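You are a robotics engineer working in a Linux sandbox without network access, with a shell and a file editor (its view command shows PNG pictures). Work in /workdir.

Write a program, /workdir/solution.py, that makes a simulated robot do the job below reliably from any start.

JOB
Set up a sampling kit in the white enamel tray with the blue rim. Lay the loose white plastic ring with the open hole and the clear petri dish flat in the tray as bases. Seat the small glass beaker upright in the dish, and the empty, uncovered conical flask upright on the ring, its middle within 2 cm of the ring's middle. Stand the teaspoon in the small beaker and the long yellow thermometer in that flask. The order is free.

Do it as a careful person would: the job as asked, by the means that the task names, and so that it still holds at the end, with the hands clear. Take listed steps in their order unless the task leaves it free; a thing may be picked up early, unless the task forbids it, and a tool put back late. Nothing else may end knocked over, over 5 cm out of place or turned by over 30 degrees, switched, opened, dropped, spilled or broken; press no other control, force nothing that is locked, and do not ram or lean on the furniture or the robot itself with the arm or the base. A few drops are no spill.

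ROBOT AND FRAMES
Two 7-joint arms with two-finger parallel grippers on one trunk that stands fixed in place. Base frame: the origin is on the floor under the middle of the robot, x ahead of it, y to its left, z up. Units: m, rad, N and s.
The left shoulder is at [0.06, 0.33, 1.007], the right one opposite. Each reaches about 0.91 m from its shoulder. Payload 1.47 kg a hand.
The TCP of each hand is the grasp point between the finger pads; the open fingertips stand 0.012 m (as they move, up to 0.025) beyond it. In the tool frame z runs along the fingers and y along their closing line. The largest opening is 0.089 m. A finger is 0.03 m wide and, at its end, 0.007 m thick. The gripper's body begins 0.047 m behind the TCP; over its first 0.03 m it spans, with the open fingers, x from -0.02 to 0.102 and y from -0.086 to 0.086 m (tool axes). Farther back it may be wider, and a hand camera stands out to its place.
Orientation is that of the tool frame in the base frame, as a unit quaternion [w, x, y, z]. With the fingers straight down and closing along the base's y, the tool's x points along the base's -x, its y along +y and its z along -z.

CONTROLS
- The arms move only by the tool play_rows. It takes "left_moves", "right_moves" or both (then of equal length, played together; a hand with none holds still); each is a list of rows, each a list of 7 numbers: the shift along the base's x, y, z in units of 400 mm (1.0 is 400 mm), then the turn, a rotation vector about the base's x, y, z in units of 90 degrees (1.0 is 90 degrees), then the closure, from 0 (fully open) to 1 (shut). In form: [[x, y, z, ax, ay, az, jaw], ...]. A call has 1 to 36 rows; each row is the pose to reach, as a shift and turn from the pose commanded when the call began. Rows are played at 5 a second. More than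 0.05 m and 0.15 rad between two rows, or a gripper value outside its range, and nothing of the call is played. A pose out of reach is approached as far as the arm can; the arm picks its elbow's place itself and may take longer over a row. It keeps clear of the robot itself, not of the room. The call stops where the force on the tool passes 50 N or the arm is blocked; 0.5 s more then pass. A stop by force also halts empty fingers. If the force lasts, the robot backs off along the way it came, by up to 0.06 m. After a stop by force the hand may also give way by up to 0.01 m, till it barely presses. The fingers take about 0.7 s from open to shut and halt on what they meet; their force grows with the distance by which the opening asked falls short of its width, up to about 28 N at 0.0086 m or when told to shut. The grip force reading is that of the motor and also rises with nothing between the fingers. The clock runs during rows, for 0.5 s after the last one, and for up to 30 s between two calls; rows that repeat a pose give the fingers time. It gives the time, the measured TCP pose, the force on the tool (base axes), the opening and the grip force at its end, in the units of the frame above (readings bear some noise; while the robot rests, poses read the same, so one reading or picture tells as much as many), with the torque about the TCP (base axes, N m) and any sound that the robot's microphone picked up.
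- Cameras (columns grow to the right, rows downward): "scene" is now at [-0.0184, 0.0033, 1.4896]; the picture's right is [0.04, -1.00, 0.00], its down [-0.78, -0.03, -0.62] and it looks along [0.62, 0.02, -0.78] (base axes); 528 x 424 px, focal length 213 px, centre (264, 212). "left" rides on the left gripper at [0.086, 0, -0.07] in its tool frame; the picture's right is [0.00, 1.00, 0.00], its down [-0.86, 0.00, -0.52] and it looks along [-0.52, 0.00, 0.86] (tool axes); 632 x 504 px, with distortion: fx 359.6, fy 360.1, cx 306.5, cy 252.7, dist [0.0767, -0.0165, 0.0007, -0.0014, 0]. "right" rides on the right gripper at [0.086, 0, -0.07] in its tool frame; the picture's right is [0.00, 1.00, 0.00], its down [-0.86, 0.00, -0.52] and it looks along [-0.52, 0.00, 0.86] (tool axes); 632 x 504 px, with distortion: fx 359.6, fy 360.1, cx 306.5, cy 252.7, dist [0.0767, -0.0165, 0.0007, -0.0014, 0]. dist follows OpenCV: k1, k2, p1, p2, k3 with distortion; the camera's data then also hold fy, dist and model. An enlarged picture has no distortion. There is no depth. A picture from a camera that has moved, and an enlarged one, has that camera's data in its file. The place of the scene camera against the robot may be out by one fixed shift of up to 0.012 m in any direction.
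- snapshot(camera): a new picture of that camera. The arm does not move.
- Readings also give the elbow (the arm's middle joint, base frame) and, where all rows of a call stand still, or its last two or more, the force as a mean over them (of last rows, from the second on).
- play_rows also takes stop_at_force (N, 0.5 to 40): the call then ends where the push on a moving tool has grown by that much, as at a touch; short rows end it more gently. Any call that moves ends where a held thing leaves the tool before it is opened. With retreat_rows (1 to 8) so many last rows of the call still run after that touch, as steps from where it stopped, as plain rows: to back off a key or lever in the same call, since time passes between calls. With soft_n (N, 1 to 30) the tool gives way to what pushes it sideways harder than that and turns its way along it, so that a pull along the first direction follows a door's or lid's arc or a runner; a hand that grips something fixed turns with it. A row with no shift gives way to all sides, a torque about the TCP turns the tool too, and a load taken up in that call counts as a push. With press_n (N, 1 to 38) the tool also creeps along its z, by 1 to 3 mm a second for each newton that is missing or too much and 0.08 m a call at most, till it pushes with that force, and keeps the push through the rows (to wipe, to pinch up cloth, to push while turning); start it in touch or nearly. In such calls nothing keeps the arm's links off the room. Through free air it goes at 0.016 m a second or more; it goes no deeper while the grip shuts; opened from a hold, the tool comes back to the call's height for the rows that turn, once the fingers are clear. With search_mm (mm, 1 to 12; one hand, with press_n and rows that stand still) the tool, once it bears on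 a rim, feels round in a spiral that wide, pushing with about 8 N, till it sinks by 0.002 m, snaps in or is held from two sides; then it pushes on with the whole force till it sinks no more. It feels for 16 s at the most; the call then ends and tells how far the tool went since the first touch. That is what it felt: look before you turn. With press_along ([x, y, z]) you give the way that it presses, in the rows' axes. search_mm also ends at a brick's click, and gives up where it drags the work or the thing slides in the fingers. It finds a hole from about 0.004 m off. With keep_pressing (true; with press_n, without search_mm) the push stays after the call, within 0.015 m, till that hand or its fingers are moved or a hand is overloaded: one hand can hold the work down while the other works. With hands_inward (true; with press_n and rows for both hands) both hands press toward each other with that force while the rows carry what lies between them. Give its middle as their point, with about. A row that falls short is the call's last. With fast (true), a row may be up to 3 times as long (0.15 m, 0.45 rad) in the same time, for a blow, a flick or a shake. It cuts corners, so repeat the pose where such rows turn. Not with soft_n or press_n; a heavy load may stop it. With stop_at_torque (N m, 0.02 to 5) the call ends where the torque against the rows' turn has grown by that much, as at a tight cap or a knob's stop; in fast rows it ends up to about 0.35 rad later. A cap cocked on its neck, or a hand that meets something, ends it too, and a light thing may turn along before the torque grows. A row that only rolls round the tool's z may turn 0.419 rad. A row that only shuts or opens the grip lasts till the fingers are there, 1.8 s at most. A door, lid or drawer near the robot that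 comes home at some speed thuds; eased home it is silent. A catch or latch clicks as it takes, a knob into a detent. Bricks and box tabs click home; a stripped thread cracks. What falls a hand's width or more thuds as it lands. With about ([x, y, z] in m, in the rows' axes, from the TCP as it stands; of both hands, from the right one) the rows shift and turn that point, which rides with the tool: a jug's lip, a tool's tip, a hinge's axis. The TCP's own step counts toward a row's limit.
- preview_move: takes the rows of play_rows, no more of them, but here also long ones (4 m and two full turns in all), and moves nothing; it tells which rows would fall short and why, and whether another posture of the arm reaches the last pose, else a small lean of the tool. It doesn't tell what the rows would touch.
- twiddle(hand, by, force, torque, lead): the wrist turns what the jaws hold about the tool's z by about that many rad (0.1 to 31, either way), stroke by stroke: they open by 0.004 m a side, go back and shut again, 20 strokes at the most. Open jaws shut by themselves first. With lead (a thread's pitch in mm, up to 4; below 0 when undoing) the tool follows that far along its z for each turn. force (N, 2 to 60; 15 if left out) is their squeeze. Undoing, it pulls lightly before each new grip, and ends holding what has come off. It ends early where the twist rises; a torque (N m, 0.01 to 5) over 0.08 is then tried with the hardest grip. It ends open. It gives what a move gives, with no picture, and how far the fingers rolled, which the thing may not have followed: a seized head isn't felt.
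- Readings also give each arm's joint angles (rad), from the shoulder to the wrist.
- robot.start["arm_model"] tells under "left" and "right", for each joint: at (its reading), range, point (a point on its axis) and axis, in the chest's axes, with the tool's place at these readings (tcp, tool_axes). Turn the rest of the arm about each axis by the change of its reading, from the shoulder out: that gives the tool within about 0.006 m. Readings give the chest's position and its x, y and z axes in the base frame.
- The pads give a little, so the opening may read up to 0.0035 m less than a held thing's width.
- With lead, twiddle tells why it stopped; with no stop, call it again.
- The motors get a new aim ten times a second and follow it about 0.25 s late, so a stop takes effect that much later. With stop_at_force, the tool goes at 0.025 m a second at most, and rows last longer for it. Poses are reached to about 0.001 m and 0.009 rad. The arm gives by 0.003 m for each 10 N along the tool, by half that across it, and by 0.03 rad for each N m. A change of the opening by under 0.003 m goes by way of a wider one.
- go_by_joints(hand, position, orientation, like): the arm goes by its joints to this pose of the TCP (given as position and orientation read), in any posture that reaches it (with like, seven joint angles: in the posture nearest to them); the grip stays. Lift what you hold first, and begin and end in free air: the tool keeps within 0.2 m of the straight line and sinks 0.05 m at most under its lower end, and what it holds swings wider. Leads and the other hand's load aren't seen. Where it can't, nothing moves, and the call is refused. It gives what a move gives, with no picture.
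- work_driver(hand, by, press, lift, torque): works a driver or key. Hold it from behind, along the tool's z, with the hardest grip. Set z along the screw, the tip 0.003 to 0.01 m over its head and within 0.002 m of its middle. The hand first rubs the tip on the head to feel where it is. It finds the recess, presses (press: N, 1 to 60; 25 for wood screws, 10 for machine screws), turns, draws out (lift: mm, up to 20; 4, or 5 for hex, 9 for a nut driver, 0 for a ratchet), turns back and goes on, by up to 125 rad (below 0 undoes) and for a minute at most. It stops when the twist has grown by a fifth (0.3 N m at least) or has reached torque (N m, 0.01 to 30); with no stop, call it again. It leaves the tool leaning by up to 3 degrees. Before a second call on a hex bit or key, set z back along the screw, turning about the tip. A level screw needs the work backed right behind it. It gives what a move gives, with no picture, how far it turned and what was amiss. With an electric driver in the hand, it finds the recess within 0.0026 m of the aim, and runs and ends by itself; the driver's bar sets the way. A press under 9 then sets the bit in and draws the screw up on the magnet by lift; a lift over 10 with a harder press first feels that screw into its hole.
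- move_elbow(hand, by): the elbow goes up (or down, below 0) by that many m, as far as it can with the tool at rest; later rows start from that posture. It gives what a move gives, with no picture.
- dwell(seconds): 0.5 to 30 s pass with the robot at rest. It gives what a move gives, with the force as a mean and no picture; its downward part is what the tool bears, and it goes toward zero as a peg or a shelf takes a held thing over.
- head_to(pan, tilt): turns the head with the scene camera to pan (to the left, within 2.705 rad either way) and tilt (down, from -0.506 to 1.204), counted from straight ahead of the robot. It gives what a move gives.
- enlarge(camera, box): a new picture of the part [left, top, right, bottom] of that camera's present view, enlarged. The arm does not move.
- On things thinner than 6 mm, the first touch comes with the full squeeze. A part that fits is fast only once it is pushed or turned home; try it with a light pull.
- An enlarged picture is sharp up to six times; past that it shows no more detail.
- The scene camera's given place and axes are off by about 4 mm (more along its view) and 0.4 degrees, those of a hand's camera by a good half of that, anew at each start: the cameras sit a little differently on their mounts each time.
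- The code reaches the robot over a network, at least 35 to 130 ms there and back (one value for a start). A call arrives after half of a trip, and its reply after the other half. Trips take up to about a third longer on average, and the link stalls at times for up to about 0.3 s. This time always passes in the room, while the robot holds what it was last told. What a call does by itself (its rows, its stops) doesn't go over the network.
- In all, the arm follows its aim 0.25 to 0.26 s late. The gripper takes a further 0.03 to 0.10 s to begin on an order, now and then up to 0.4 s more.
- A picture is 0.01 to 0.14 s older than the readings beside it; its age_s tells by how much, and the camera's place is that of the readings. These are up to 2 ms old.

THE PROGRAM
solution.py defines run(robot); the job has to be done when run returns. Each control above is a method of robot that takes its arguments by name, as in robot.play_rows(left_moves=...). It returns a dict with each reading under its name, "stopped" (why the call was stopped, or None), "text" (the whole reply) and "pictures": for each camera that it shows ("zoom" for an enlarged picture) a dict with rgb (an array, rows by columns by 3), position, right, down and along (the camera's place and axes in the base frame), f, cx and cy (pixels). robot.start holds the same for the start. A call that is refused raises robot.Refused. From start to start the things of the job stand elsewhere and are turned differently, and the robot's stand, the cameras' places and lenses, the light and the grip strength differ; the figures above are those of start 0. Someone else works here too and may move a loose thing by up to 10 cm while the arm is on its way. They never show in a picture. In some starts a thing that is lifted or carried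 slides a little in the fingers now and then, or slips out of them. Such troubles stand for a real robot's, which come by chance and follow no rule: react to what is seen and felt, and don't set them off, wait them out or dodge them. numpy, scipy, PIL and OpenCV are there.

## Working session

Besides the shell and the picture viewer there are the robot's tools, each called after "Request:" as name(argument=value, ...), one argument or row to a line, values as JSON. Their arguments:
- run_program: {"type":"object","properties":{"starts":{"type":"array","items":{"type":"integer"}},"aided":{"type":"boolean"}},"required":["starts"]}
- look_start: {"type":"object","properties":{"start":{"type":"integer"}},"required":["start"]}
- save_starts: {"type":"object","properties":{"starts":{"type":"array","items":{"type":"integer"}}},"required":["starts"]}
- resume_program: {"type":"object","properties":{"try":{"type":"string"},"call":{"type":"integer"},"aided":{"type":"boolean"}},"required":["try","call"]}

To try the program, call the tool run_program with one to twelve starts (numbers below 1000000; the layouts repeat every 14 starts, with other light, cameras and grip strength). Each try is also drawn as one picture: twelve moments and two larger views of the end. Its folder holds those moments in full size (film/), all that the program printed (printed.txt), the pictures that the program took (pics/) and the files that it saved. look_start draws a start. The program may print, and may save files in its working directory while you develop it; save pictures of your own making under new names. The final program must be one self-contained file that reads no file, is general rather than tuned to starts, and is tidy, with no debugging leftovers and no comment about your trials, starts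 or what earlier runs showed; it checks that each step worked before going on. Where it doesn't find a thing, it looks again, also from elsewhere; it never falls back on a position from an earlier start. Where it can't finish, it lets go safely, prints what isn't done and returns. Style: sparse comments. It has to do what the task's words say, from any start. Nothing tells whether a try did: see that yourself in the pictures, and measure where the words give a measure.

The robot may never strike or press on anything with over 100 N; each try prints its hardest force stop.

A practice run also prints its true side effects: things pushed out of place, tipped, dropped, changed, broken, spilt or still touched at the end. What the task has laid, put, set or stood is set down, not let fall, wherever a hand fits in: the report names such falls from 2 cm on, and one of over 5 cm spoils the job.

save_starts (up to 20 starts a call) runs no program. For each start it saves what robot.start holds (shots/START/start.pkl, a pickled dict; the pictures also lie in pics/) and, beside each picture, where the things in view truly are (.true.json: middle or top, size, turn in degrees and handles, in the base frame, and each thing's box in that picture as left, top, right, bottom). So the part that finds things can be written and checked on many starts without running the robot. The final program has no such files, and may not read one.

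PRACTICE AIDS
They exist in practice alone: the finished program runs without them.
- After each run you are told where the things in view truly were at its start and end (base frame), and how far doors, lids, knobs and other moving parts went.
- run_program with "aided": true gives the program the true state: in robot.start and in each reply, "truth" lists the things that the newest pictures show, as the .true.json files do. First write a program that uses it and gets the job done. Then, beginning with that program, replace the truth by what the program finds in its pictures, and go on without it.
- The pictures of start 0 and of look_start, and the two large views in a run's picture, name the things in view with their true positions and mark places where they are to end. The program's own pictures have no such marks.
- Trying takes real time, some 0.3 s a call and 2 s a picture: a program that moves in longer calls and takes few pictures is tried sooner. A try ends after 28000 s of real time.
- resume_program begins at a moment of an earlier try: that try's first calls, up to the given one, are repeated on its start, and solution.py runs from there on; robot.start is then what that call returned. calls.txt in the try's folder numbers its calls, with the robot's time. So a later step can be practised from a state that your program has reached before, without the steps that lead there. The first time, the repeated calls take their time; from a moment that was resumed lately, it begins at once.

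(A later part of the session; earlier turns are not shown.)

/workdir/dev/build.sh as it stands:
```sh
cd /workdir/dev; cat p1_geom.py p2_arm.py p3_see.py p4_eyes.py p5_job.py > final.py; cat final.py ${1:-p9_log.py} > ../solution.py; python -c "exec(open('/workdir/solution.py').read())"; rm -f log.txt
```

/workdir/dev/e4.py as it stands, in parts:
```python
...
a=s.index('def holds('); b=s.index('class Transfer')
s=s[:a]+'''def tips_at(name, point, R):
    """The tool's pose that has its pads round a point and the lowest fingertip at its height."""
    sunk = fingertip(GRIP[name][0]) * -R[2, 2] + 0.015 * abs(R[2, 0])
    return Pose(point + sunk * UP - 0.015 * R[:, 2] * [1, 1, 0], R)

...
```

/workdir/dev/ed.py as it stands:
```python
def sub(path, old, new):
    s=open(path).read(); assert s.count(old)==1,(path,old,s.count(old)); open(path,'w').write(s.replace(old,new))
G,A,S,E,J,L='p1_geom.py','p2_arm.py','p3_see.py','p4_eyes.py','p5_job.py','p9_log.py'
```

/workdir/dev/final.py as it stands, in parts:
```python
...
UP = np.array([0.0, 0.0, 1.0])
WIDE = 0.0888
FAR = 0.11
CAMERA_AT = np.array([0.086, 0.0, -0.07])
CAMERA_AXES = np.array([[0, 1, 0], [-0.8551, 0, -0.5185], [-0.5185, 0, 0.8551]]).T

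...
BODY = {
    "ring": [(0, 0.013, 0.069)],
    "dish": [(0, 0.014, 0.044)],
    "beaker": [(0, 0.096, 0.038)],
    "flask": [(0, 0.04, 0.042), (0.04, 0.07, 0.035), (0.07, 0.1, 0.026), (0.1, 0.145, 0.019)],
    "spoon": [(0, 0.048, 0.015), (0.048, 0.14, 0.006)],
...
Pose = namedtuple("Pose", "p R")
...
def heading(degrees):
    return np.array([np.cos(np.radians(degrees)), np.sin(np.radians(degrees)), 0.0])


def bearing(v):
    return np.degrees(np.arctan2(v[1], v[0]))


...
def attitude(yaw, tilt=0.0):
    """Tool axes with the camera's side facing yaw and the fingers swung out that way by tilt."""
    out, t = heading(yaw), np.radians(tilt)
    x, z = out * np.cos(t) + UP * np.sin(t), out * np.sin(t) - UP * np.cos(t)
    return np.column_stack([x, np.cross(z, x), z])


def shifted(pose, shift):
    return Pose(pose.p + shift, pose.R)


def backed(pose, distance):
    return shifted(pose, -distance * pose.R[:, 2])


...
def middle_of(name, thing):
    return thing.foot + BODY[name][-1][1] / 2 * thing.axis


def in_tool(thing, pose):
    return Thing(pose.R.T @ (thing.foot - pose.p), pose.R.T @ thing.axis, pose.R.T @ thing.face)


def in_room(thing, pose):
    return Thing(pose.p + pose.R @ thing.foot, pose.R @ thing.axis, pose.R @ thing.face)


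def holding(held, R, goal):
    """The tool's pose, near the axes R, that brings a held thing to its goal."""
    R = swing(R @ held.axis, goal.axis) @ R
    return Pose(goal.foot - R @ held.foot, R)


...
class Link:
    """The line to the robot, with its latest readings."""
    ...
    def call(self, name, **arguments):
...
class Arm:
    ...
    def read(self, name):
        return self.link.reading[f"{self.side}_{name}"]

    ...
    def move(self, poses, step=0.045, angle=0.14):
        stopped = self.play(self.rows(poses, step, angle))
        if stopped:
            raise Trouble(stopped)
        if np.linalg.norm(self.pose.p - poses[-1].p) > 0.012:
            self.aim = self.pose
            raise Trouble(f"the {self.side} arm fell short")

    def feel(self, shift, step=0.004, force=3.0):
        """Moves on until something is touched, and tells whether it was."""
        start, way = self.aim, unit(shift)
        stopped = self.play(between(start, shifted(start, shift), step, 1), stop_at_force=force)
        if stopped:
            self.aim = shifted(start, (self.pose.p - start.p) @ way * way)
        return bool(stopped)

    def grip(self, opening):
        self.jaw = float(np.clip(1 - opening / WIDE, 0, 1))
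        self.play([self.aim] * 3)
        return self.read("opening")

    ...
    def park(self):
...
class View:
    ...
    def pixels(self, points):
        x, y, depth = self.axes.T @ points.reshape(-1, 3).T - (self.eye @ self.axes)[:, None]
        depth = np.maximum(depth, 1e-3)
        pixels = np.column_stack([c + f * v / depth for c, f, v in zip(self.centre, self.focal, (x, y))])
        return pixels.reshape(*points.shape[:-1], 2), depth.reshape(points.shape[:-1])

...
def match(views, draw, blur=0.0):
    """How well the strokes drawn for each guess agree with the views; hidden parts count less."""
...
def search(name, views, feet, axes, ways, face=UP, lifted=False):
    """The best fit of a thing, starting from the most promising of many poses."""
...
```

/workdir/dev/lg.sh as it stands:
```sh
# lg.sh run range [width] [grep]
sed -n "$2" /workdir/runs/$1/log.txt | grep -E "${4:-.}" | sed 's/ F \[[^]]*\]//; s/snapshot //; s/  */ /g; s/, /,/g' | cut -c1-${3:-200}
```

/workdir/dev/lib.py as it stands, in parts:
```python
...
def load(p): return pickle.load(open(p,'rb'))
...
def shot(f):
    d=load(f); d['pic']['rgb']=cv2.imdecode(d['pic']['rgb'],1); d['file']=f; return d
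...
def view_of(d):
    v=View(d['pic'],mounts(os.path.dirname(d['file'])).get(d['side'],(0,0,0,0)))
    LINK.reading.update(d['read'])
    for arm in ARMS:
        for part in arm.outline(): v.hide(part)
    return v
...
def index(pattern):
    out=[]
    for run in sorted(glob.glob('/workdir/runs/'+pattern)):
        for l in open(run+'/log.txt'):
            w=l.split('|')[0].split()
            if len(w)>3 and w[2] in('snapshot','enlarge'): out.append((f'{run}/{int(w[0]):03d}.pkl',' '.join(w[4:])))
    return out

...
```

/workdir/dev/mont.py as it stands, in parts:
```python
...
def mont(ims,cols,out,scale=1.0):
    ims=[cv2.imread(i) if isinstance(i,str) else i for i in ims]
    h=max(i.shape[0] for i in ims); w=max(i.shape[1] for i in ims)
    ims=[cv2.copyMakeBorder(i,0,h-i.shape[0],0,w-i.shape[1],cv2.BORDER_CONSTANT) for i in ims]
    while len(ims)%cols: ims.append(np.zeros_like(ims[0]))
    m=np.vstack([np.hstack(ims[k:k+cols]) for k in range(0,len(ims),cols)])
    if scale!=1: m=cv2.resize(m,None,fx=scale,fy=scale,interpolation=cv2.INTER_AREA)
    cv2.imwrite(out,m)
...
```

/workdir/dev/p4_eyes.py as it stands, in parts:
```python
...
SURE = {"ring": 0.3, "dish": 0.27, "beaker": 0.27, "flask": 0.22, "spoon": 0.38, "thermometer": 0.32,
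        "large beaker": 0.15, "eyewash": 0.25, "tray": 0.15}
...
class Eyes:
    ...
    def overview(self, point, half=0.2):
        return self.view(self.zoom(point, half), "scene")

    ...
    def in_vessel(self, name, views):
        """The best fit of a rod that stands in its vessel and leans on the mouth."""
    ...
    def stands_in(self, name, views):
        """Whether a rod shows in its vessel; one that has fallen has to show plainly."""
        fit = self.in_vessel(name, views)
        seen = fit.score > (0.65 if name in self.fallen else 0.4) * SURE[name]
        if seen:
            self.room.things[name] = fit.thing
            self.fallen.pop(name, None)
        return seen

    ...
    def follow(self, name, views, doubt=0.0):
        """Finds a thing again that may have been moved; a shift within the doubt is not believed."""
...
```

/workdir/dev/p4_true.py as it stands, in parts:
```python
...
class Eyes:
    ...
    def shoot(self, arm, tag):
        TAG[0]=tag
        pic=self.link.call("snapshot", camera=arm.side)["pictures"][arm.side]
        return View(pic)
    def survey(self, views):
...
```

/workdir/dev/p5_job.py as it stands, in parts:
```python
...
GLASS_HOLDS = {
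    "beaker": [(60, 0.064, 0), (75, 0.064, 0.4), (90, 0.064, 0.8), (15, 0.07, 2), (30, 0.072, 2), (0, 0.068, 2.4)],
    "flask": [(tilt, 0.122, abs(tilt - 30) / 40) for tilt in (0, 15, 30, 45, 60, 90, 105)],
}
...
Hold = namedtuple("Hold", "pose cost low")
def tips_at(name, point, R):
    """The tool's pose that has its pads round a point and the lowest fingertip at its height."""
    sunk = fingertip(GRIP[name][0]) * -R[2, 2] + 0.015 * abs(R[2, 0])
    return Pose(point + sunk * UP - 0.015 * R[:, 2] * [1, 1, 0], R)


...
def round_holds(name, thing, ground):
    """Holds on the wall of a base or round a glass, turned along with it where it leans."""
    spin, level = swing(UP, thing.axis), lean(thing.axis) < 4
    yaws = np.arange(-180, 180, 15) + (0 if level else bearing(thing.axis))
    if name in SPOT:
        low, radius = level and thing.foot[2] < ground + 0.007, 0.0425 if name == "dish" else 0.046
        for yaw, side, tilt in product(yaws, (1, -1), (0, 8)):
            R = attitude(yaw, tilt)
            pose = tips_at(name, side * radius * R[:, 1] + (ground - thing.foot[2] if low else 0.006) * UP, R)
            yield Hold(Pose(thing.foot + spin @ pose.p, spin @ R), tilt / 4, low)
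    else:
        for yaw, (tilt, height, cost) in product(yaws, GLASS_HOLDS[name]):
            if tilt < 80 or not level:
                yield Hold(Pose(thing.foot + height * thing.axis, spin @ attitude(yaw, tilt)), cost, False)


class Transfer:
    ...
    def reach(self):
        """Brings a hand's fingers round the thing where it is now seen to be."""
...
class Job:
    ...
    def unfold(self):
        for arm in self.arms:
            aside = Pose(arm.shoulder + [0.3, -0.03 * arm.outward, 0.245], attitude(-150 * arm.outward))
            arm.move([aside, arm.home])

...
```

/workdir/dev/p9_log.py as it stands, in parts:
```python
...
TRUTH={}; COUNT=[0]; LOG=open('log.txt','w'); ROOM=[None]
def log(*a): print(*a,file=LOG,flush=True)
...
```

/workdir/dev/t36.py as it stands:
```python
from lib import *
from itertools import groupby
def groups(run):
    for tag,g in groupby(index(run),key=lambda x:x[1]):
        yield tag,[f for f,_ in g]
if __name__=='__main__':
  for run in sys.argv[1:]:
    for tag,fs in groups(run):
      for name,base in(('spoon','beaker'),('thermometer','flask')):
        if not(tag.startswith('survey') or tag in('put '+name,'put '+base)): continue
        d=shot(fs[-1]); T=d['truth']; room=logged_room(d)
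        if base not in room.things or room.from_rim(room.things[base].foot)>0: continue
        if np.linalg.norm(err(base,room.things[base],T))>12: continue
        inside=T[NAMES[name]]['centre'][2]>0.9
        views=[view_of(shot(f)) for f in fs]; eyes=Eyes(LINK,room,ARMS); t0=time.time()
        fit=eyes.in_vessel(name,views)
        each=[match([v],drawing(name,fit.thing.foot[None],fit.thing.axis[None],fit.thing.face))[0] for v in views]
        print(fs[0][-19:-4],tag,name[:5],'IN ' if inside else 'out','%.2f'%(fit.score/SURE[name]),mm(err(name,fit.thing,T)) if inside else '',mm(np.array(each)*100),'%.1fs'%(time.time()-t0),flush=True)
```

View /workdir/pics/a.png

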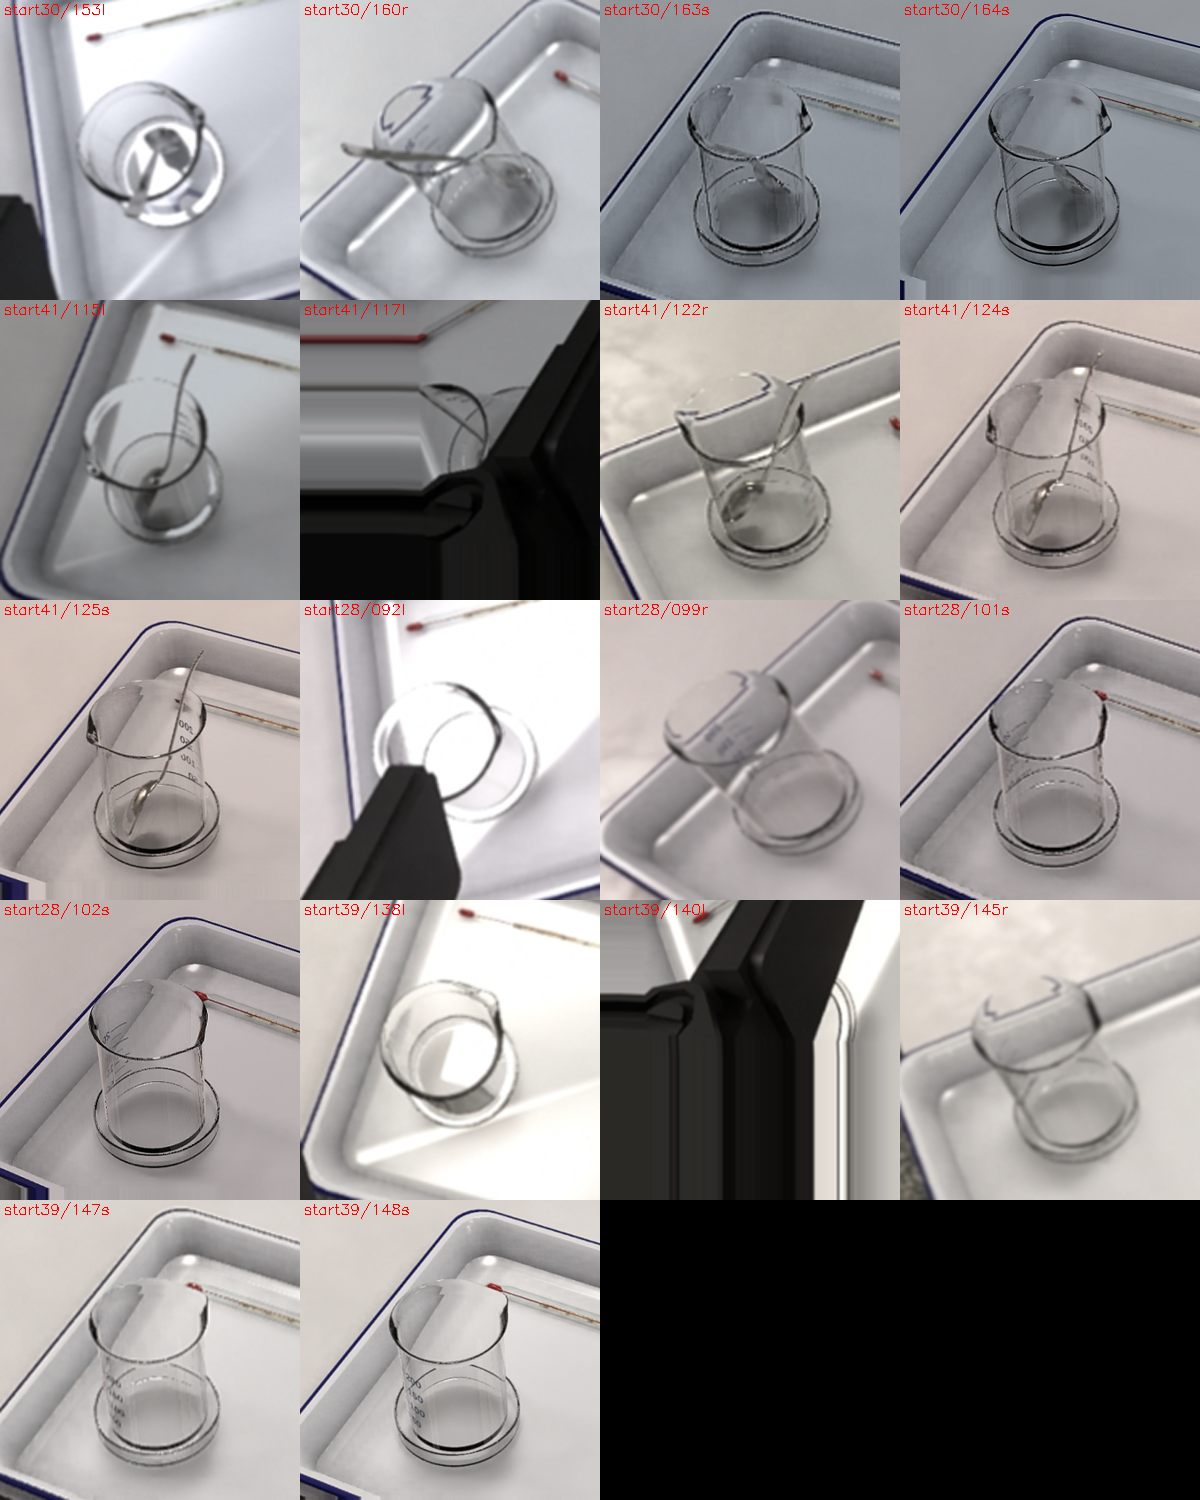

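```bash
cd /workdir/dev; export OMP_NUM_THREADS=1; cat > e7.py <<'EOF'
from ed import *
sub(J,'''        for yaw, (tilt, height, cost) in product(yaws, GLASS_HOLDS[name]):
            if tilt < 80 or not level:
                yield Hold(Pose(thing.foot + height * thing.axis, spin @ attitude(yaw, tilt)), cost, False)
''','''        _, top, radius = BODY[name][-1]
        for yaw, (tilt, height, cost) in product(yaws, GLASS_HOLDS[name]):
            pose = Pose(thing.foot + height * thing.axis, spin @ attitude(yaw, tilt))
            mouth = heading(tilt) @ [top - height, radius, 0]
            if tilt < 80 or not level:
                yield Hold(backed(pose, max(mouth - PALM, 0)), cost, False)
''')
sub(G,'''WIDE = 0.0888
''','''WIDE = 0.0888
# How far behind the TCP a held thing may reach.
PALM = 0.041
''')
sub(E,'''        """Whether a rod shows in its vessel; one that has fallen has to show plainly."""
        fit = self.in_vessel(name, views)
        seen = fit.score > (0.65 if name in self.fallen else 0.4) * SURE[name]
        if seen:
            self.room.things[name] = fit.thing
            self.fallen.pop(name, None)
''','''        """Whether a rod shows in its vessel, where the glass makes it faint."""
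        fit = self.in_vessel(name, views)
        seen = fit.score > (0.45 if len(views) > 2 else 0.75) * SURE[name]
        if seen:
            self.room.things[name] = fit.thing
''')
EOF
python e7.py; sh build.sh; sh lg.sh 016_start41 '1,400p' 250 'spoon|TROUBLE' | sed -n '3,40p'
```

```text
 plan spoon left yaw 0 tilt 0 n 1 1.5s
88 221.5 left ready spoon | 
 find spoon 0.22 [ 0.38 -0.084 0.856] lean 92 err [-118,-204,-5] 0.5s
 settle spoon True stayed 0.49 err [0,-1,-1] 0.1s
91 226.4 left at spoon | 
 still_there spoon True stayed 0.32 err [0,-1,-1] 0.2s
93 230.8 l 3 [0.5432,0.1199,0.8793] open 0.0093 ['teaspoon [0.498,0.12,0.861] y180 t2 z0.854']
94 232.4 l 5 [0.5437,0.12,0.9337] open 0.0093 ['teaspoon [0.499,0.12,0.916] y180 t2 z0.908']
95 238.2 l 25 [0.5273,0.3319,1.0952] open 0.0085 ['teaspoon [0.532,0.323,1.048] y123 t78 z0.978']
96 238.2 left align spoon 0.121 | 
97 238.2 enlarge scene align spoon 0.121 | 
 in_hand spoon 0.48 [0.536 0.322 1.041] lean 14 err [4,-1,-7] 1.1s
98 242.3 l 7 [0.532,0.3355,1.1008] open 0.0085 ['teaspoon [0.531,0.324,1.055] y156 t78 z0.983']
99 242.3 left align spoon 0.121 | 
100 242.3 enlarge scene align spoon 0.121 | 
 in_hand spoon 0.50 [0.534 0.321 1.052] lean 12 err [3,-3,-3] 1.2s
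101 245.3 l 1 [0.53,0.3365,1.096] open 0.0085 ['teaspoon [0.53,0.326,1.05] y153 t78 z0.979']
102 249.1 l 16 sf [0.524,0.3477,1.0364] open 0.0085 ['teaspoon [0.524,0.337,0.99] y153 t78 z0.919']
103 249.1 left align spoon 0.060 | 
104 249.1 enlarge scene align spoon 0.060 | 
 in_hand spoon 0.39 [0.53 0.334 0.988] lean 13 err [6,-3,-2] 1.1s
105 252.0 l 1 [0.5203,0.3468,1.0357] open 0.0085 ['teaspoon [0.521,0.335,0.989] y156 t79 z0.918']
106 254.8 l 11 sf [0.5161,0.3549,0.9949] open 0.0085 ['teaspoon [0.516,0.343,0.948] y156 t79 z0.877']
107 254.8 left align spoon 0.018 | 
108 254.8 enlarge scene align spoon 0.018 | 
 in_hand spoon 0.42 [0.521 0.341 0.947] lean 11 err [5,-2,-2] 1.1s
109 257.5 l 1 [0.5186,0.3548,0.9944] open 0.0085 ['teaspoon [0.518,0.343,0.948] y157 t79 z0.877']
110 261.7 l 36 sf [0.517,0.3571,0.9784] open 0.0001 STOP row 19 (left hand): the held thing left the tool ['teaspoon [0.526,0.343,0.923] y154 t110 z0.857']
TROUBLE a thing slipped out of the left hand
 find spoon 0.17 [0.483 0.418 0.86 ] lean 92 err [-43,75,-63] 2.6s
 find spoon 0.26 [0.677 0.379 0.86 ] lean 92 err [151,36,-63] 2.2s
 askew spoon 0.28 [0.681 0.379 0.854] lean 86 err [155,36,-69] 8.9s
 in_vessel spoon 0.28 [0.523 0.343 0.919] lean 30 err [-3,0,-4] 8.9s
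 find spoon 0.17 [0.515 0.416 0.86 ] lean 92 err [-11,73,-63] 2.4s
 find spoon 0.25 [0.675 0.369 0.86 ] lean 92 err [149,26,-63] 2.8s
 in_vessel spoon 0.32 [0.522 0.342 0.922] lean 32 err [-4,-1,-1] 8.0s
```

```bash
cd /workdir/runs; for r in $(ls -d 0[01]* | sort -t t -k3 -n); do [ -f $r/log.txt ] || continue; n=$(grep -c 'left the tool' $r/log.txt); c=$(grep -c 'lower spoon True\|lower thermometer True' $r/log.txt); echo -n "$r:$n($(grep 'left the tool' $r/log.txt | grep -o "\['[a-z]*" | cut -c3-5 | tr '\n' ' '))  "; done; echo; grep -h -B4 'left the tool' 015_start28/log.txt 016_start30/log.txt 014_start3[0-7]/log.txt | grep -E '^[0-9]+ [0-9.]+  l|--' | sed 's/, /,/g' | cut -c1-250
```

```text
006_start0:0()  007_start0:0()  009_start0:0()  010_start0:0()  011_start0:0()  006_start1:0()  007_start1:0()  011_start1:0()  012_start1:0()  008_start2:0()  009_start2:0()  010_start2:0()  011_start2:0()  006_start3:0()  008_start3:2(sma )  009_start3:1(dis )  010_start3:1(dis )  011_start3:1(bea )  012_start3:4(tea tea rin )  014_start3:0()  006_start4:0()  008_start4:1(tea )  012_start4:0()  013_start4:1(tea )  008_start5:0()  012_start5:0()  013_start5:1(tea )  008_start6:0()  012_start6:0()  008_start7:0()  012_start7:0()  013_start7:0()  008_start8:0()  012_start8:0()  013_start8:0()  008_start9:0()  012_start9:0()  013_start9:0()  008_start10:0()  013_start10:0()  014_start10:1(rin )  008_start11:0()  013_start11:0()  008_start12:0()  013_start12:0()  008_start13:1(pet )  013_start13:2(tea tea )  014_start28:0()  015_start28:2(tea tea )  014_start29:0()  014_start30:0()  016_start30:2(tea dis )  014_start31:0()  014_start32:0()  014_start33:0()  014_start34:0()  014_start35:0()  014_start36:0()  014_start37:0()  015_start38:0()  015_start39:0()  015_start40:0()  015_start41:0()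  016_start41:1(tea )  015_start42:0()  015_start43:0()  015_start44:0()  015_start45:0()  015_start46:0()  015_start47:0()  015_start48:0()  
69 177.2  l 15 sf [0.4926,0.141,0.8787] F [-0.4,-0.7,0.3] open 0.0297 STOP row 5 (left hand): touch  
70 178.8  l 3  [0.4927,0.141,0.8792] F [1.6,-0.3,1.1] open 0.0087   
71 180.3  l 5  [0.4916,0.1415,0.9356] F [-0.6,0.3,-0.1] open 0.0087   ['teaspoon [0.447,0.141,0.917] y-180 t0 z0.91']
72 183.6  l 25  [0.4278,0.2961,1.0512] F [-0.8,0.9,0.1] open 0.0 STOP row 12 (left hand): the held thing left the tool  ['teaspoon [0.457,0.216,0.861] y162 t0 z0.854']
--
93 241.6  l 15 sf [0.5013,0.2002,0.8787] F [-0.1,0.3,0.1] open 0.0305 STOP row 5 (left hand): touch  
94 243.2  l 3  [0.5014,0.2002,0.8792] F [0.1,-1.0,1.3] open 0.0093   ['teaspoon [0.456,0.215,0.861] y162 t8 z0.852']
95 244.6  l 5  [0.5014,0.1997,0.9125] F [-0.3,-0.4,0.6] open 0.0 STOP row 5 (left hand): the held thing left the tool  ['teaspoon [0.46,0.229,0.859] y151 t150 z0.838']
--
113 270.8  l 15 sf [0.4947,0.0869,0.8789] F [-0.4,-0.3,-0.3] open 0.0296 STOP row 5 (left hand): touch  
114 272.4  l 3  [0.4951,0.087,0.8797] F [-1.0,0.3,2.2] open 0.0089   ['teaspoon [0.449,0.087,0.864] y178 t12 z0.851']
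115 273.9  l 5  [0.4953,0.0858,0.9344] F [0.2,0.1,0.7] open 0.0089   ['teaspoon [0.449,0.086,0.92] y178 t13 z0.905']
116 276.4  l 27  [0.463,0.1641,0.9926] F [0.5,1.0,0.9] open 0.0 STOP row 8 (left hand): the held thing left the tool  ['teaspoon [0.454,0.167,0.861] y94 t18 z0.85']
--
146 358.2  l 2  [0.4779,0.2966,1.1058] F [-0.3,0.8,-0.3] open 0.0036   ['teaspoon [0.48,0.286,1.056] y127 t99 z0.985']
147 361.4  l 16 sf [0.4756,0.3057,1.0638] F [0.0,0.1,0.3] open 0.0 STOP row 13 (left hand): the held thing left the tool  ['dish [0.469,0.313,0.861] y-77 t0 z0.854','beaker [0.469,0.313,0.906] y100 t0 z0.858','teaspoon [0.46,0.313,0.923] y-9 t61 z0.8
```

```bash
cd /workdir/dev; cat > t45.py <<'EOF'
import glob,re,sys
for run in sorted(glob.glob('/workdir/runs/'+sys.argv[1])):
    on=False; out=[]
    for l in open(run+'/log.txt'):
        if 'still_there spoon True' in l: on=True; out=[]; t0=None; continue
        if not on: continue
        m=re.match(r'\d+ ([\d.]+)  [lr] (\d+) .*open ([-\d.]+)',l)
        if m:
            o=float(m[3])
            if o<0.02: out.append('%.1f'%(o*1000)+('!r'+re.search(r'row (\d+)',l)[1]+'/'+m[2] if 'left the tool' in l else ''))
        if 'lower spoon True' in l or 'TROUBLE' in l: on=False; print(run[14:],' '.join(out))
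EOF
python t45.py '01[2-9]*'
```

```text
012_start1 8.9 8.9 8.9 8.9 8.9 8.9 8.9 8.9 8.9
012_start3 8.9 8.9 0.0!r10/25
012_start3 9.2 9.2 0.0!r7/27
012_start3 0.5
012_start6 8.7 8.7 8.7 8.7 8.7 8.7 8.7 8.7 8.7 8.7
013_start10 9.2 9.2 9.2 8.7 8.7 8.7 8.7 8.7 8.7 8.7
013_start11 9.2 9.2 8.8 8.8 8.8 8.8 8.8 8.8 8.8
013_start12 3.9 3.9 3.9 3.9 3.9 3.9 3.9 3.9 3.9 3.9 3.9
013_start13 9.4 9.4 0.1!r15/28
013_start13 9.2 9.2 0.2!r6/23
013_start13 9.5 9.5 9.5 9.5 9.5 9.5 9.5 9.5 9.5 9.5 9.5 9.5
013_start4 9.0 9.0 0.2!r14/27
013_start4 3.5 3.5 3.5 3.5 3.5 3.5 3.5 3.5 3.5 3.5 3.5 3.5 3.1
013_start5 9.0 1.2 0.0!r1/27
013_start5 4.2 4.2 4.2 4.2 4.2 4.2 4.2 4.2 4.2
013_start7 9.2 9.2 9.2 9.2 9.2 9.2 9.2 9.2 9.2 9.2
013_start8 9.1 9.1 9.1 9.1 9.1 9.1 9.1 9.1 9.1 9.1 9.1 9.1
013_start9 8.3 3.8 3.8 3.8 3.8 3.8 3.8 3.8 3.8
014_start10 9.2 9.2 8.7 8.7 8.7 8.7 8.7 8.7 8.7 8.7 8.7
014_start29 9.5 9.5 9.5 8.5 8.5 8.5 8.5 8.5 8.5 8.5 8.5 8.5
014_start3 9.2 8.7 8.7 8.7 8.7 8.7 8.7 8.7 8.7
014_start30 9.2 9.2 8.8 8.8 8.8 8.8 8.8 8.8 8.8 8.8 8.8
014_start31 9.3 9.3 8.6 8.6 8.6 8.6 8.6 8.6 8.6
014_start32 9.4 9.4 9.4 9.4 9.4 9.4 9.4 9.4 8.7 8.7 8.7
014_start33 9.2 9.2 9.2 9.2 9.2 9.2 9.2 9.2 9.2 9.2 8.6
014_start34 8.5 3.4 3.4 3.4 3.4 3.4 3.4 3.4 3.4 3.4 3.4
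014_start35 9.1 9.1 9.1 9.1 9.1 9.1 9.1 9.1 9.1
014_start36 8.9 8.9 8.9 8.9 8.9 8.9 8.9 8.9 8.9 8.9 8.9
014_start37 8.9 8.9 8.3 8.3 8.3 8.3 8.3 8.3 8.3 8.3
015_start28 8.7 8.7 0.0!r12/25
015_start28 9.3 0.0!r5/5
015_start28 8.9 8.9 3.6 3.6 3.6 3.6 3.6 3.6 3.6 3.6 3.6
015_start38 8.8 8.8 8.8 8.8 8.8 8.8 8.8 8.8 8.8 8.8
015_start39 9.2 9.2 9.2 9.2 9.2 9.2 9.2 9.2 9.2 9.2
015_start40 8.8 8.8 8.8 8.8 8.8 8.8 8.8 8.8 8.8 8.8
015_start41 8.9 8.9 8.4 8.4 8.4 8.4 8.4 8.4 8.4 8.4 8.4
015_start42 9.2 9.2 9.2 9.2 9.2 9.2 9.2 9.2 9.2
015_start43 8.9 8.9 8.9 8.9 8.9 8.9 8.9 8.9 8.9 8.9 8.2
015_start44 9.5 9.5 9.0 9.0 9.0 9.0 8.5 8.5 8.5 8.5 8.5 8.5
015_start45 8.7 8.7 8.7 8.7 8.7 8.7 8.7 8.7 8.7 8.7
015_start46 9.4 9.4 8.9 8.9 8.9 8.9 8.9 8.9 8.9 8.9
015_start47 9.1 9.1 9.1 9.1 9.1 9.1 9.1 9.1 8.7 9.1
015_start48 9.2 9.2 9.2 9.2 9.2 9.2 9.2 8.5 8.5
016_start30 8.9 8.9 0.0!r8/27
016_start30 9.4 9.4 3.6 3.6 3.6 0.0!r13/16
016_start41 9.3 9.3 8.5 8.5 8.5 8.5 8.5 8.5 8.5 0.1!r19/36
```

```bash
cd /workdir/dev; export OMP_NUM_THREADS=1; cat > t46.py <<'EOF'
from t36 import *
ims=[]
for run in ('015_start42','015_start28','014_start34'):
    seen=set()
    for f,tag in index(run):
        d=None
        if tag in('at spoon','ready spoon','align spoon 0.121'):
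            d=shot(f)
            if (tag,d['side']) in seen: continue
            seen.add((tag,d['side'])); v=view_of(d); c=np.array(d['truth']['teaspoon']['centre'])
            if d['side']=='scene':
                px,dep=v.pixels(c); h=int(0.09*v.focal[0]/dep)
                im=cv2.getRectSubPix(v.rgb,(2*h,2*h),tuple(map(float,px)))
            else: im=v.rgb[:,64:568]
            im=cv2.resize(im,(420,420),interpolation=cv2.INTER_CUBIC)[:,:,::-1].copy()
            cv2.putText(im,f[18:-4]+d['side'][0]+tag,(3,14),0,0.5,(0,0,255),1); ims.append(im)
print(d and d['truth']['teaspoon'])
mont(ims,4,'/workdir/pics/a.png',1)
EOF
python t46.py; python - <<'EOF'
import json,glob
for t in json.load(open(glob.glob('/workdir/shots/0/pics/*scene.true.json')[0])):
    if 'spoon' in str(t): print(t)
EOF
```

```text
None
```

View /workdir/pics/a.png

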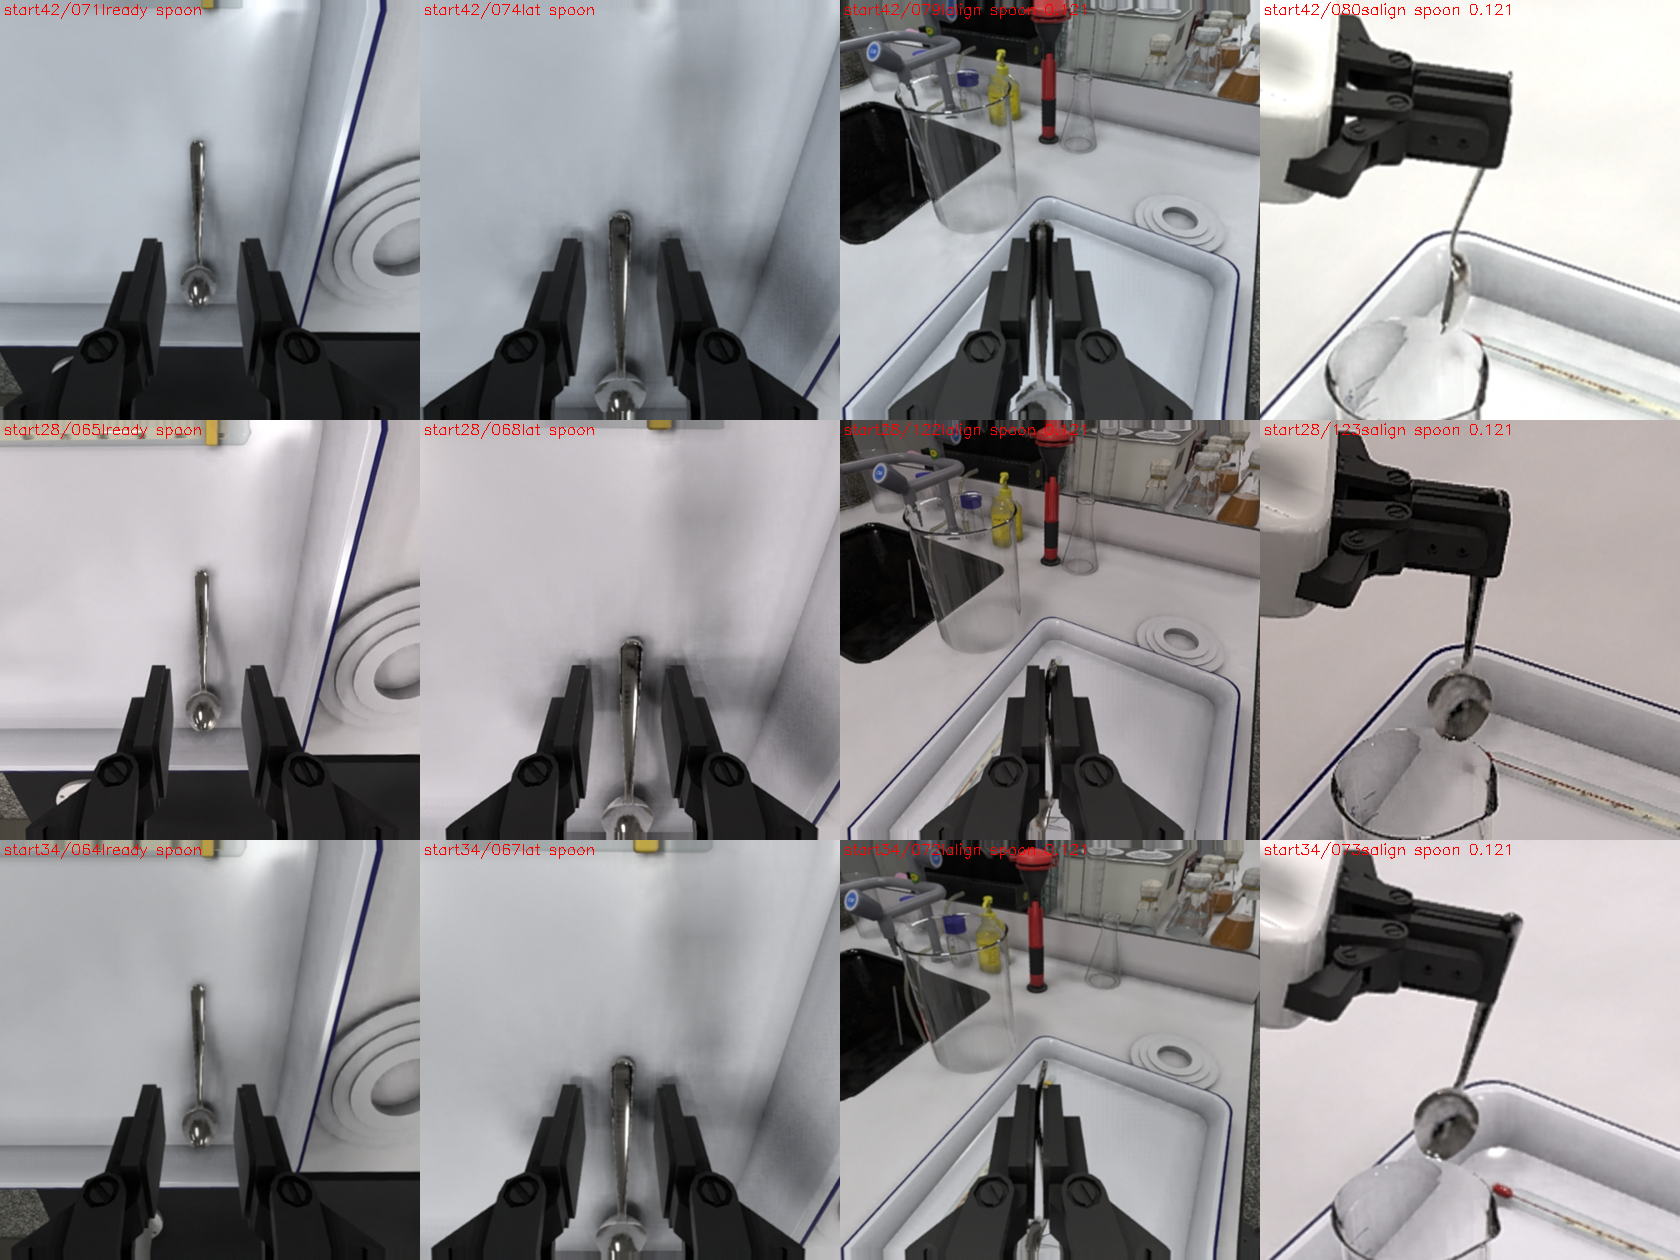

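```bash
cd /workdir/dev; export OMP_NUM_THREADS=1; sed -n '/^def true_thing/,/^class Eyes/p' p4_true.py | head -30; cat > p9_exp.py <<'EOF'

NAMES={'spoon':'teaspoon'}
LOG=open('log.txt','w'); TRUTH={}
def log(*a): print(*a,file=LOG,flush=True)
_call=Link.call
def _logged(self,name,**kw):
    r=_call(self,name,**kw)
    for t in r.get('truth') or []: TRUTH[t['name']]=t
    return r
Link.call=_logged
VARIANTS=[(0.115,0,0.0),(0.115,0,0.006),(0.103,0,0.0),(0.103,-15,0.0),(0.09,-20,0.0),(0.103,0,0.005)]
def run(robot):
    job=Job(Link(robot)); job.unfold(); job.survey(); room=job.room; arm=job.arms[0]; eyes=job.eyes
    rng=np.random.default_rng(int(arm.link.reading['time_s']*1000)); bed=room.things['spoon']
    bed=bed._replace(foot=bed.foot+[0.02,0.06,0])
    for k in range(18):
        along,tilt,squeeze=VARIANTS[k%len(VARIANTS)]
        rod=room.things['spoon']
        def hold(rod):
            R=attitude(bearing(rod.axis),tilt); point=rod.foot+along*rod.axis
            return tips_at('spoon',np.r_[point[:2],room.floor],R)
        arm.jaw=1-0.03/WIDE
        arm.move([backed(hold(rod),0.09)])
        rod=eyes.follow('spoon',[eyes.shoot(arm),eyes.overview(middle_of('spoon',rod))]); pose=hold(rod)
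        arm.move([backed(pose,0.008)],0.02); arm.feel(-0.016*UP,0.001)
        c0=arm.pose.R.T@(np.array(TRUTH['teaspoon']['centre'])-arm.pose.p); t0=TRUTH['teaspoon']['tilt']
        held=in_tool(rod,arm.pose); R0=arm.aim.R; out=[arm.grip(squeeze)]; note=''
        def rel(): return np.round((arm.pose.R.T@(np.array(TRUTH['teaspoon']['centre'])-arm.pose.p)-c0)*1000).astype(int).tolist()
        try:
            up=shifted(arm.aim,0.055*UP); arm.move([up],0.015); out.append(arm.read('opening')); note+=f" {rel()} t{TRUTH['teaspoon']['tilt']}"
            arm.move([Pose(up.p+[0,0.08,0.1],attitude(-60,78+tilt))],0.03,0.1); out.append(arm.read('opening')); note+=f" {rel()}"
            arm.link.call('dwell',seconds=15)
            over=holding(held,attitude(0,tilt),bed._replace(foot=bed.foot+0.03*UP))
            arm.move([over],0.03,0.1); out.append(arm.read('opening')); note+=f" {rel()} F{arm.read('gripper_force')}"
            arm.feel(-0.04*UP,0.002,2.0); room.things['spoon']=in_room(held,arm.pose)
            arm.grip(0.03); arm.move([backed(arm.aim,0.09)],0.02)
        except Trouble as e:
            note+=' SLIP '+str(TRUTH['teaspoon']['centre']); arm.jaw=0; arm.park(); del room.things['spoon']; job.survey()
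        log(along,tilt,squeeze,'t0',t0,np.round(np.array(out)*1000,1).tolist(),note)
        if 'spoon' not in room.things: break
EOF
sh build.sh p9_exp.py
```

```text
def true_thing(name,t):
    c=np.array(t.get('centre') or t['top'],float)
    if name in ('spoon','thermometer'):
        a=-heading(t['yaw']) if name=='spoon' else heading(t['yaw'])
        if t['foot_top_z'][1]-t['foot_top_z'][0]>0.09: a=UP
        L=BODY[name][-1][1]
        return Thing(c-a*L/2,a)
    return Thing(np.r_[c[:2],t['foot_top_z'][0]],UP)

class Eyes:
```

Request:
run_program(
  starts=[34,9,42,28],
  aided=true,
)

```text
start 34: the program ran to its end; ended at 868 s after 266 calls; force stops 0; side effects: none; picture: runs/017_start34/film.png
truly, at the start (base frame, m): bath ring middle [0.44, 0.046, 0.856], turned 180.0 degrees; enamel tray top [0.501, 0.321, 0.853], turned 180.0 degrees; petri dish middle [0.672, 0.004, 0.857], turned -13.0 degrees; small beaker middle [0.443, -0.164, 0.898], turned 71.0 degrees; conical flask middle [0.64, -0.157, 0.922], turned -74.0 degrees; teaspoon middle [0.448, 0.201, 0.861], turned 180.0 degrees; lab thermometer middle [0.59, 0.326, 0.859], turned -90.0 degrees; paper cover middle [0.524, -0.425, 1.009], turned -157.0 degrees; enamel tray middle [0.501, 0.321, 0.868], turned 180.0 degrees; eyewash dust cap middle [0.757, -0.055, 1.102], turned to -0.0 degrees (shut 0.0, open 110.0); paper cover middle [0.404, -0.504, 1.013], turned -177.0 degrees
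truly, at the end (base frame, m): bath ring middle [0.44, 0.046, 0.856], turned 180.0 degrees; enamel tray top [0.501, 0.321, 0.853], turned 180.0 degrees; petri dish middle [0.672, 0.004, 0.857], turned -13.0 degrees; small beaker middle [0.443, -0.164, 0.898], turned 71.0 degrees; conical flask middle [0.64, -0.157, 0.922], turned -74.0 degrees; teaspoon middle [0.468, 0.263, 0.861], turned 179.0 degrees; lab thermometer middle [0.59, 0.326, 0.86], turned -90.0 degrees; enamel tray middle [0.501, 0.321, 0.868], turned 180.0 degrees; paper cover middle [0.404, -0.504, 1.013], turned -177.0 degrees; paper cover middle [0.521, -0.555, 1.009], turned -156.0 degrees; paper cover middle [0.524, -0.425, 1.009], turned -157.0 degrees; large beaker middle [0.75, 0.17, 0.95], turned -168.0 degrees; paper cover middle [0.522, -0.67, 1.01], turned -177.0 degrees; large wort flask middle [0.404, -0.504, 0.938], turned -177.0 degrees; large water flask middle [0.521, -0.555, 0.938], turned -156.0 degrees; large water flask middle [0.524, -0.425, 0.938], turned -157.0 degrees
truly, parts that move: eyewash dust cap turns from 0 (shut) to 110 (open) degrees: -0 at the start, -0 to -0 on the way, -0 at the end; eyewash lever turns from 0 (shut) to 16 (open) degrees: 0 at the start, 0 to 0 on the way, 0 at the end

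start 9: the program ran to its end; ended at 869 s after 251 calls; force stops 0; side effects: none; picture: runs/017_start9/film.png
truly, at the start (base frame, m): bath ring middle [0.468, 0.003, 0.856], turned -1.0 degrees; enamel tray top [0.551, 0.292, 0.853], turned 180.0 degrees; petri dish middle [0.631, 0.021, 0.857], turned 104.0 degrees; small beaker middle [0.446, -0.217, 0.898], turned 65.0 degrees; conical flask middle [0.607, -0.13, 0.922], turned -5.0 degrees; teaspoon middle [0.498, 0.172, 0.861], turned 180.0 degrees; lab thermometer middle [0.64, 0.297, 0.859], turned -90.0 degrees
truly, at the end (base frame, m): bath ring middle [0.468, 0.003, 0.856], turned -1.0 degrees; enamel tray top [0.551, 0.292, 0.853], turned 180.0 degrees; petri dish middle [0.631, 0.021, 0.857], turned 104.0 degrees; small beaker middle [0.446, -0.217, 0.898], turned 65.0 degrees; conical flask middle [0.607, -0.13, 0.922], turned -5.0 degrees; teaspoon middle [0.518, 0.243, 0.861], turned 164.0 degrees; lab thermometer middle [0.64, 0.297, 0.86], turned -90.0 degrees; enamel tray middle [0.551, 0.292, 0.868], turned 180.0 degrees; paper cover middle [0.454, -0.554, 1.013], turned -177.0 degrees; large beaker middle [0.8, 0.14, 0.95], turned -168.0 degrees; paper cover middle [0.574, -0.475, 1.009], turned -157.0 degrees; paper cover middle [0.571, -0.605, 1.009], turned -156.0 degrees; large wort flask middle [0.454, -0.554, 0.938], turned -177.0 degrees; paper cover middle [0.572, -0.72, 1.01], turned -177.0 degrees; large water flask middle [0.574, -0.475, 0.938], turned -157.0 degrees; large water flask middle [0.571, -0.605, 0.938], turned -156.0 degrees
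truly, parts that move: eyewash dust cap turns from 0 (shut) to 110 (open) degrees: -0 at the start, -0 to -0 on the way, -0 at the end; eyewash lever turns from 0 (shut) to 16 (open) degrees: 0 at the start, 0 to 0 on the way, 0 at the end

start 42: the program crashed; ended at 174 s after 54 calls; force stops 0; side effects: none; picture: runs/017_start42/film.png
truly, at the start (base frame, m): bath ring middle [0.44, -0.015, 0.856], turned 180.0 degrees; enamel tray top [0.501, 0.26, 0.853], turned 180.0 degrees; petri dish middle [0.575, -0.007, 0.857], turned -166.0 degrees; small beaker middle [0.444, -0.201, 0.898], turned 83.0 degrees; conical flask middle [0.688, -0.168, 0.922], turned -115.0 degrees; teaspoon middle [0.448, 0.14, 0.861], turned 180.0 degrees; lab thermometer middle [0.59, 0.265, 0.859], turned -90.0 degrees; eyewash dust cap middle [0.757, -0.155, 1.102], turned to -0.0 degrees (shut 0.0, open 110.0)
truly, at the end (base frame, m): bath ring middle [0.44, -0.015, 0.856], turned 180.0 degrees; enamel tray top [0.501, 0.26, 0.853], turned 180.0 degrees; petri dish middle [0.575, -0.007, 0.857], turned -166.0 degrees; small beaker middle [0.444, -0.201, 0.898], turned 83.0 degrees; conical flask middle [0.688, -0.168, 0.922], turned -115.0 degrees; teaspoon middle [0.564, 0.197, 0.862], turned 123.0 degrees; lab thermometer middle [0.591, 0.264, 0.859], turned -90.0 degrees; enamel tray middle [0.501, 0.26, 0.868], turned 180.0 degrees; paper cover middle [0.404, -0.604, 1.013], turned -177.0 degrees; large beaker middle [0.75, 0.108, 0.95], turned -168.0 degrees; paper cover middle [0.524, -0.525, 1.009], turned -157.0 degrees; paper cover middle [0.521, -0.655, 1.009], turned -156.0 degrees; large wort flask middle [0.404, -0.604,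 0.938], turned -177.0 degrees; large water flask middle [0.524, -0.525, 0.938], turned -157.0 degrees; paper cover middle [0.627, -0.525, 0.98], turned -177.0 degrees; paper cover middle [0.522, -0.77, 1.01], turned -177.0 degrees
truly, parts that move: eyewash dust cap turns from 0 (shut) to 110 (open) degrees: -0 at the start, -0 to -0 on the way, -0 at the end; eyewash lever turns from 0 (shut) to 16 (open) degrees: 0 at the start, 0 to 0 on the way, 0 at the end
Traceback (most recent call last):
  File "solution.py", line 1636, in run
    rod=eyes.follow('spoon',[eyes.shoot(arm),eyes.overview(middle_of('spoon',rod))]); pose=hold(rod)
  File "solution.py", line 1151, in follow
    raise Trouble(f"the {name} is out of sight")
<run_path>.Trouble: the spoon is out of sight

start 28: the program ran to its end; ended at 159 s after 50 calls; force stops 0; side effects: none; picture: runs/017_start28/film.png
truly, at the start (base frame, m): bath ring middle [0.44, -0.015, 0.856], turned 180.0 degrees; enamel tray top [0.501, 0.26, 0.853], turned 180.0 degrees; petri dish middle [0.575, -0.007, 0.857], turned -166.0 degrees; small beaker middle [0.444, -0.201, 0.898], turned 83.0 degrees; conical flask middle [0.688, -0.168, 0.922], turned -115.0 degrees; teaspoon middle [0.448, 0.14, 0.861], turned 180.0 degrees; lab thermometer middle [0.59, 0.265, 0.859], turned -90.0 degrees; enamel tray middle [0.501, 0.26, 0.868], turned 180.0 degrees
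truly, at the end (base frame, m): bath ring middle [0.44, -0.015, 0.856], turned 180.0 degrees; enamel tray top [0.501, 0.26, 0.853], turned 180.0 degrees; petri dish middle [0.575, -0.007, 0.857], turned -166.0 degrees; small beaker middle [0.444, -0.201, 0.898], turned 83.0 degrees; conical flask middle [0.688, -0.168, 0.922], turned -115.0 degrees; teaspoon middle [0.55, 0.191, 0.862], turned 141.0 degrees; lab thermometer middle [0.59, 0.265, 0.86], turned -90.0 degrees; paper cover middle [0.404, -0.604, 1.013], turned -177.0 degrees; paper cover middle [0.524, -0.525, 1.009], turned -157.0 degrees; paper cover middle [0.521, -0.655, 1.009], turned -156.0 degrees; large wort flask middle [0.404, -0.604, 0.938], turned -177.0 degrees; large water flask middle [0.524, -0.525, 0.938], turned -157.0 degrees; paper cover middle [0.627, -0.525, 0.98], turned -177.0 degrees; paper cover middle [0.522, -0.77, 1.01], turned -177.0 degrees; large water flask middle [0.521, -0.655, 0.938], turned -156.0 degrees; small water flask middle [0.627, -0.525, 0.921], turned -177.0 degrees
truly, parts that move: eyewash dust cap turns from 0 (shut) to 110 (open) degrees: -0 at the start, -0 to -0 on the way, -0 at the end; eyewash lever turns from 0 (shut) to 16 (open) degrees: 0 at the start, 0 to 0 on the way, 0 at the end
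```

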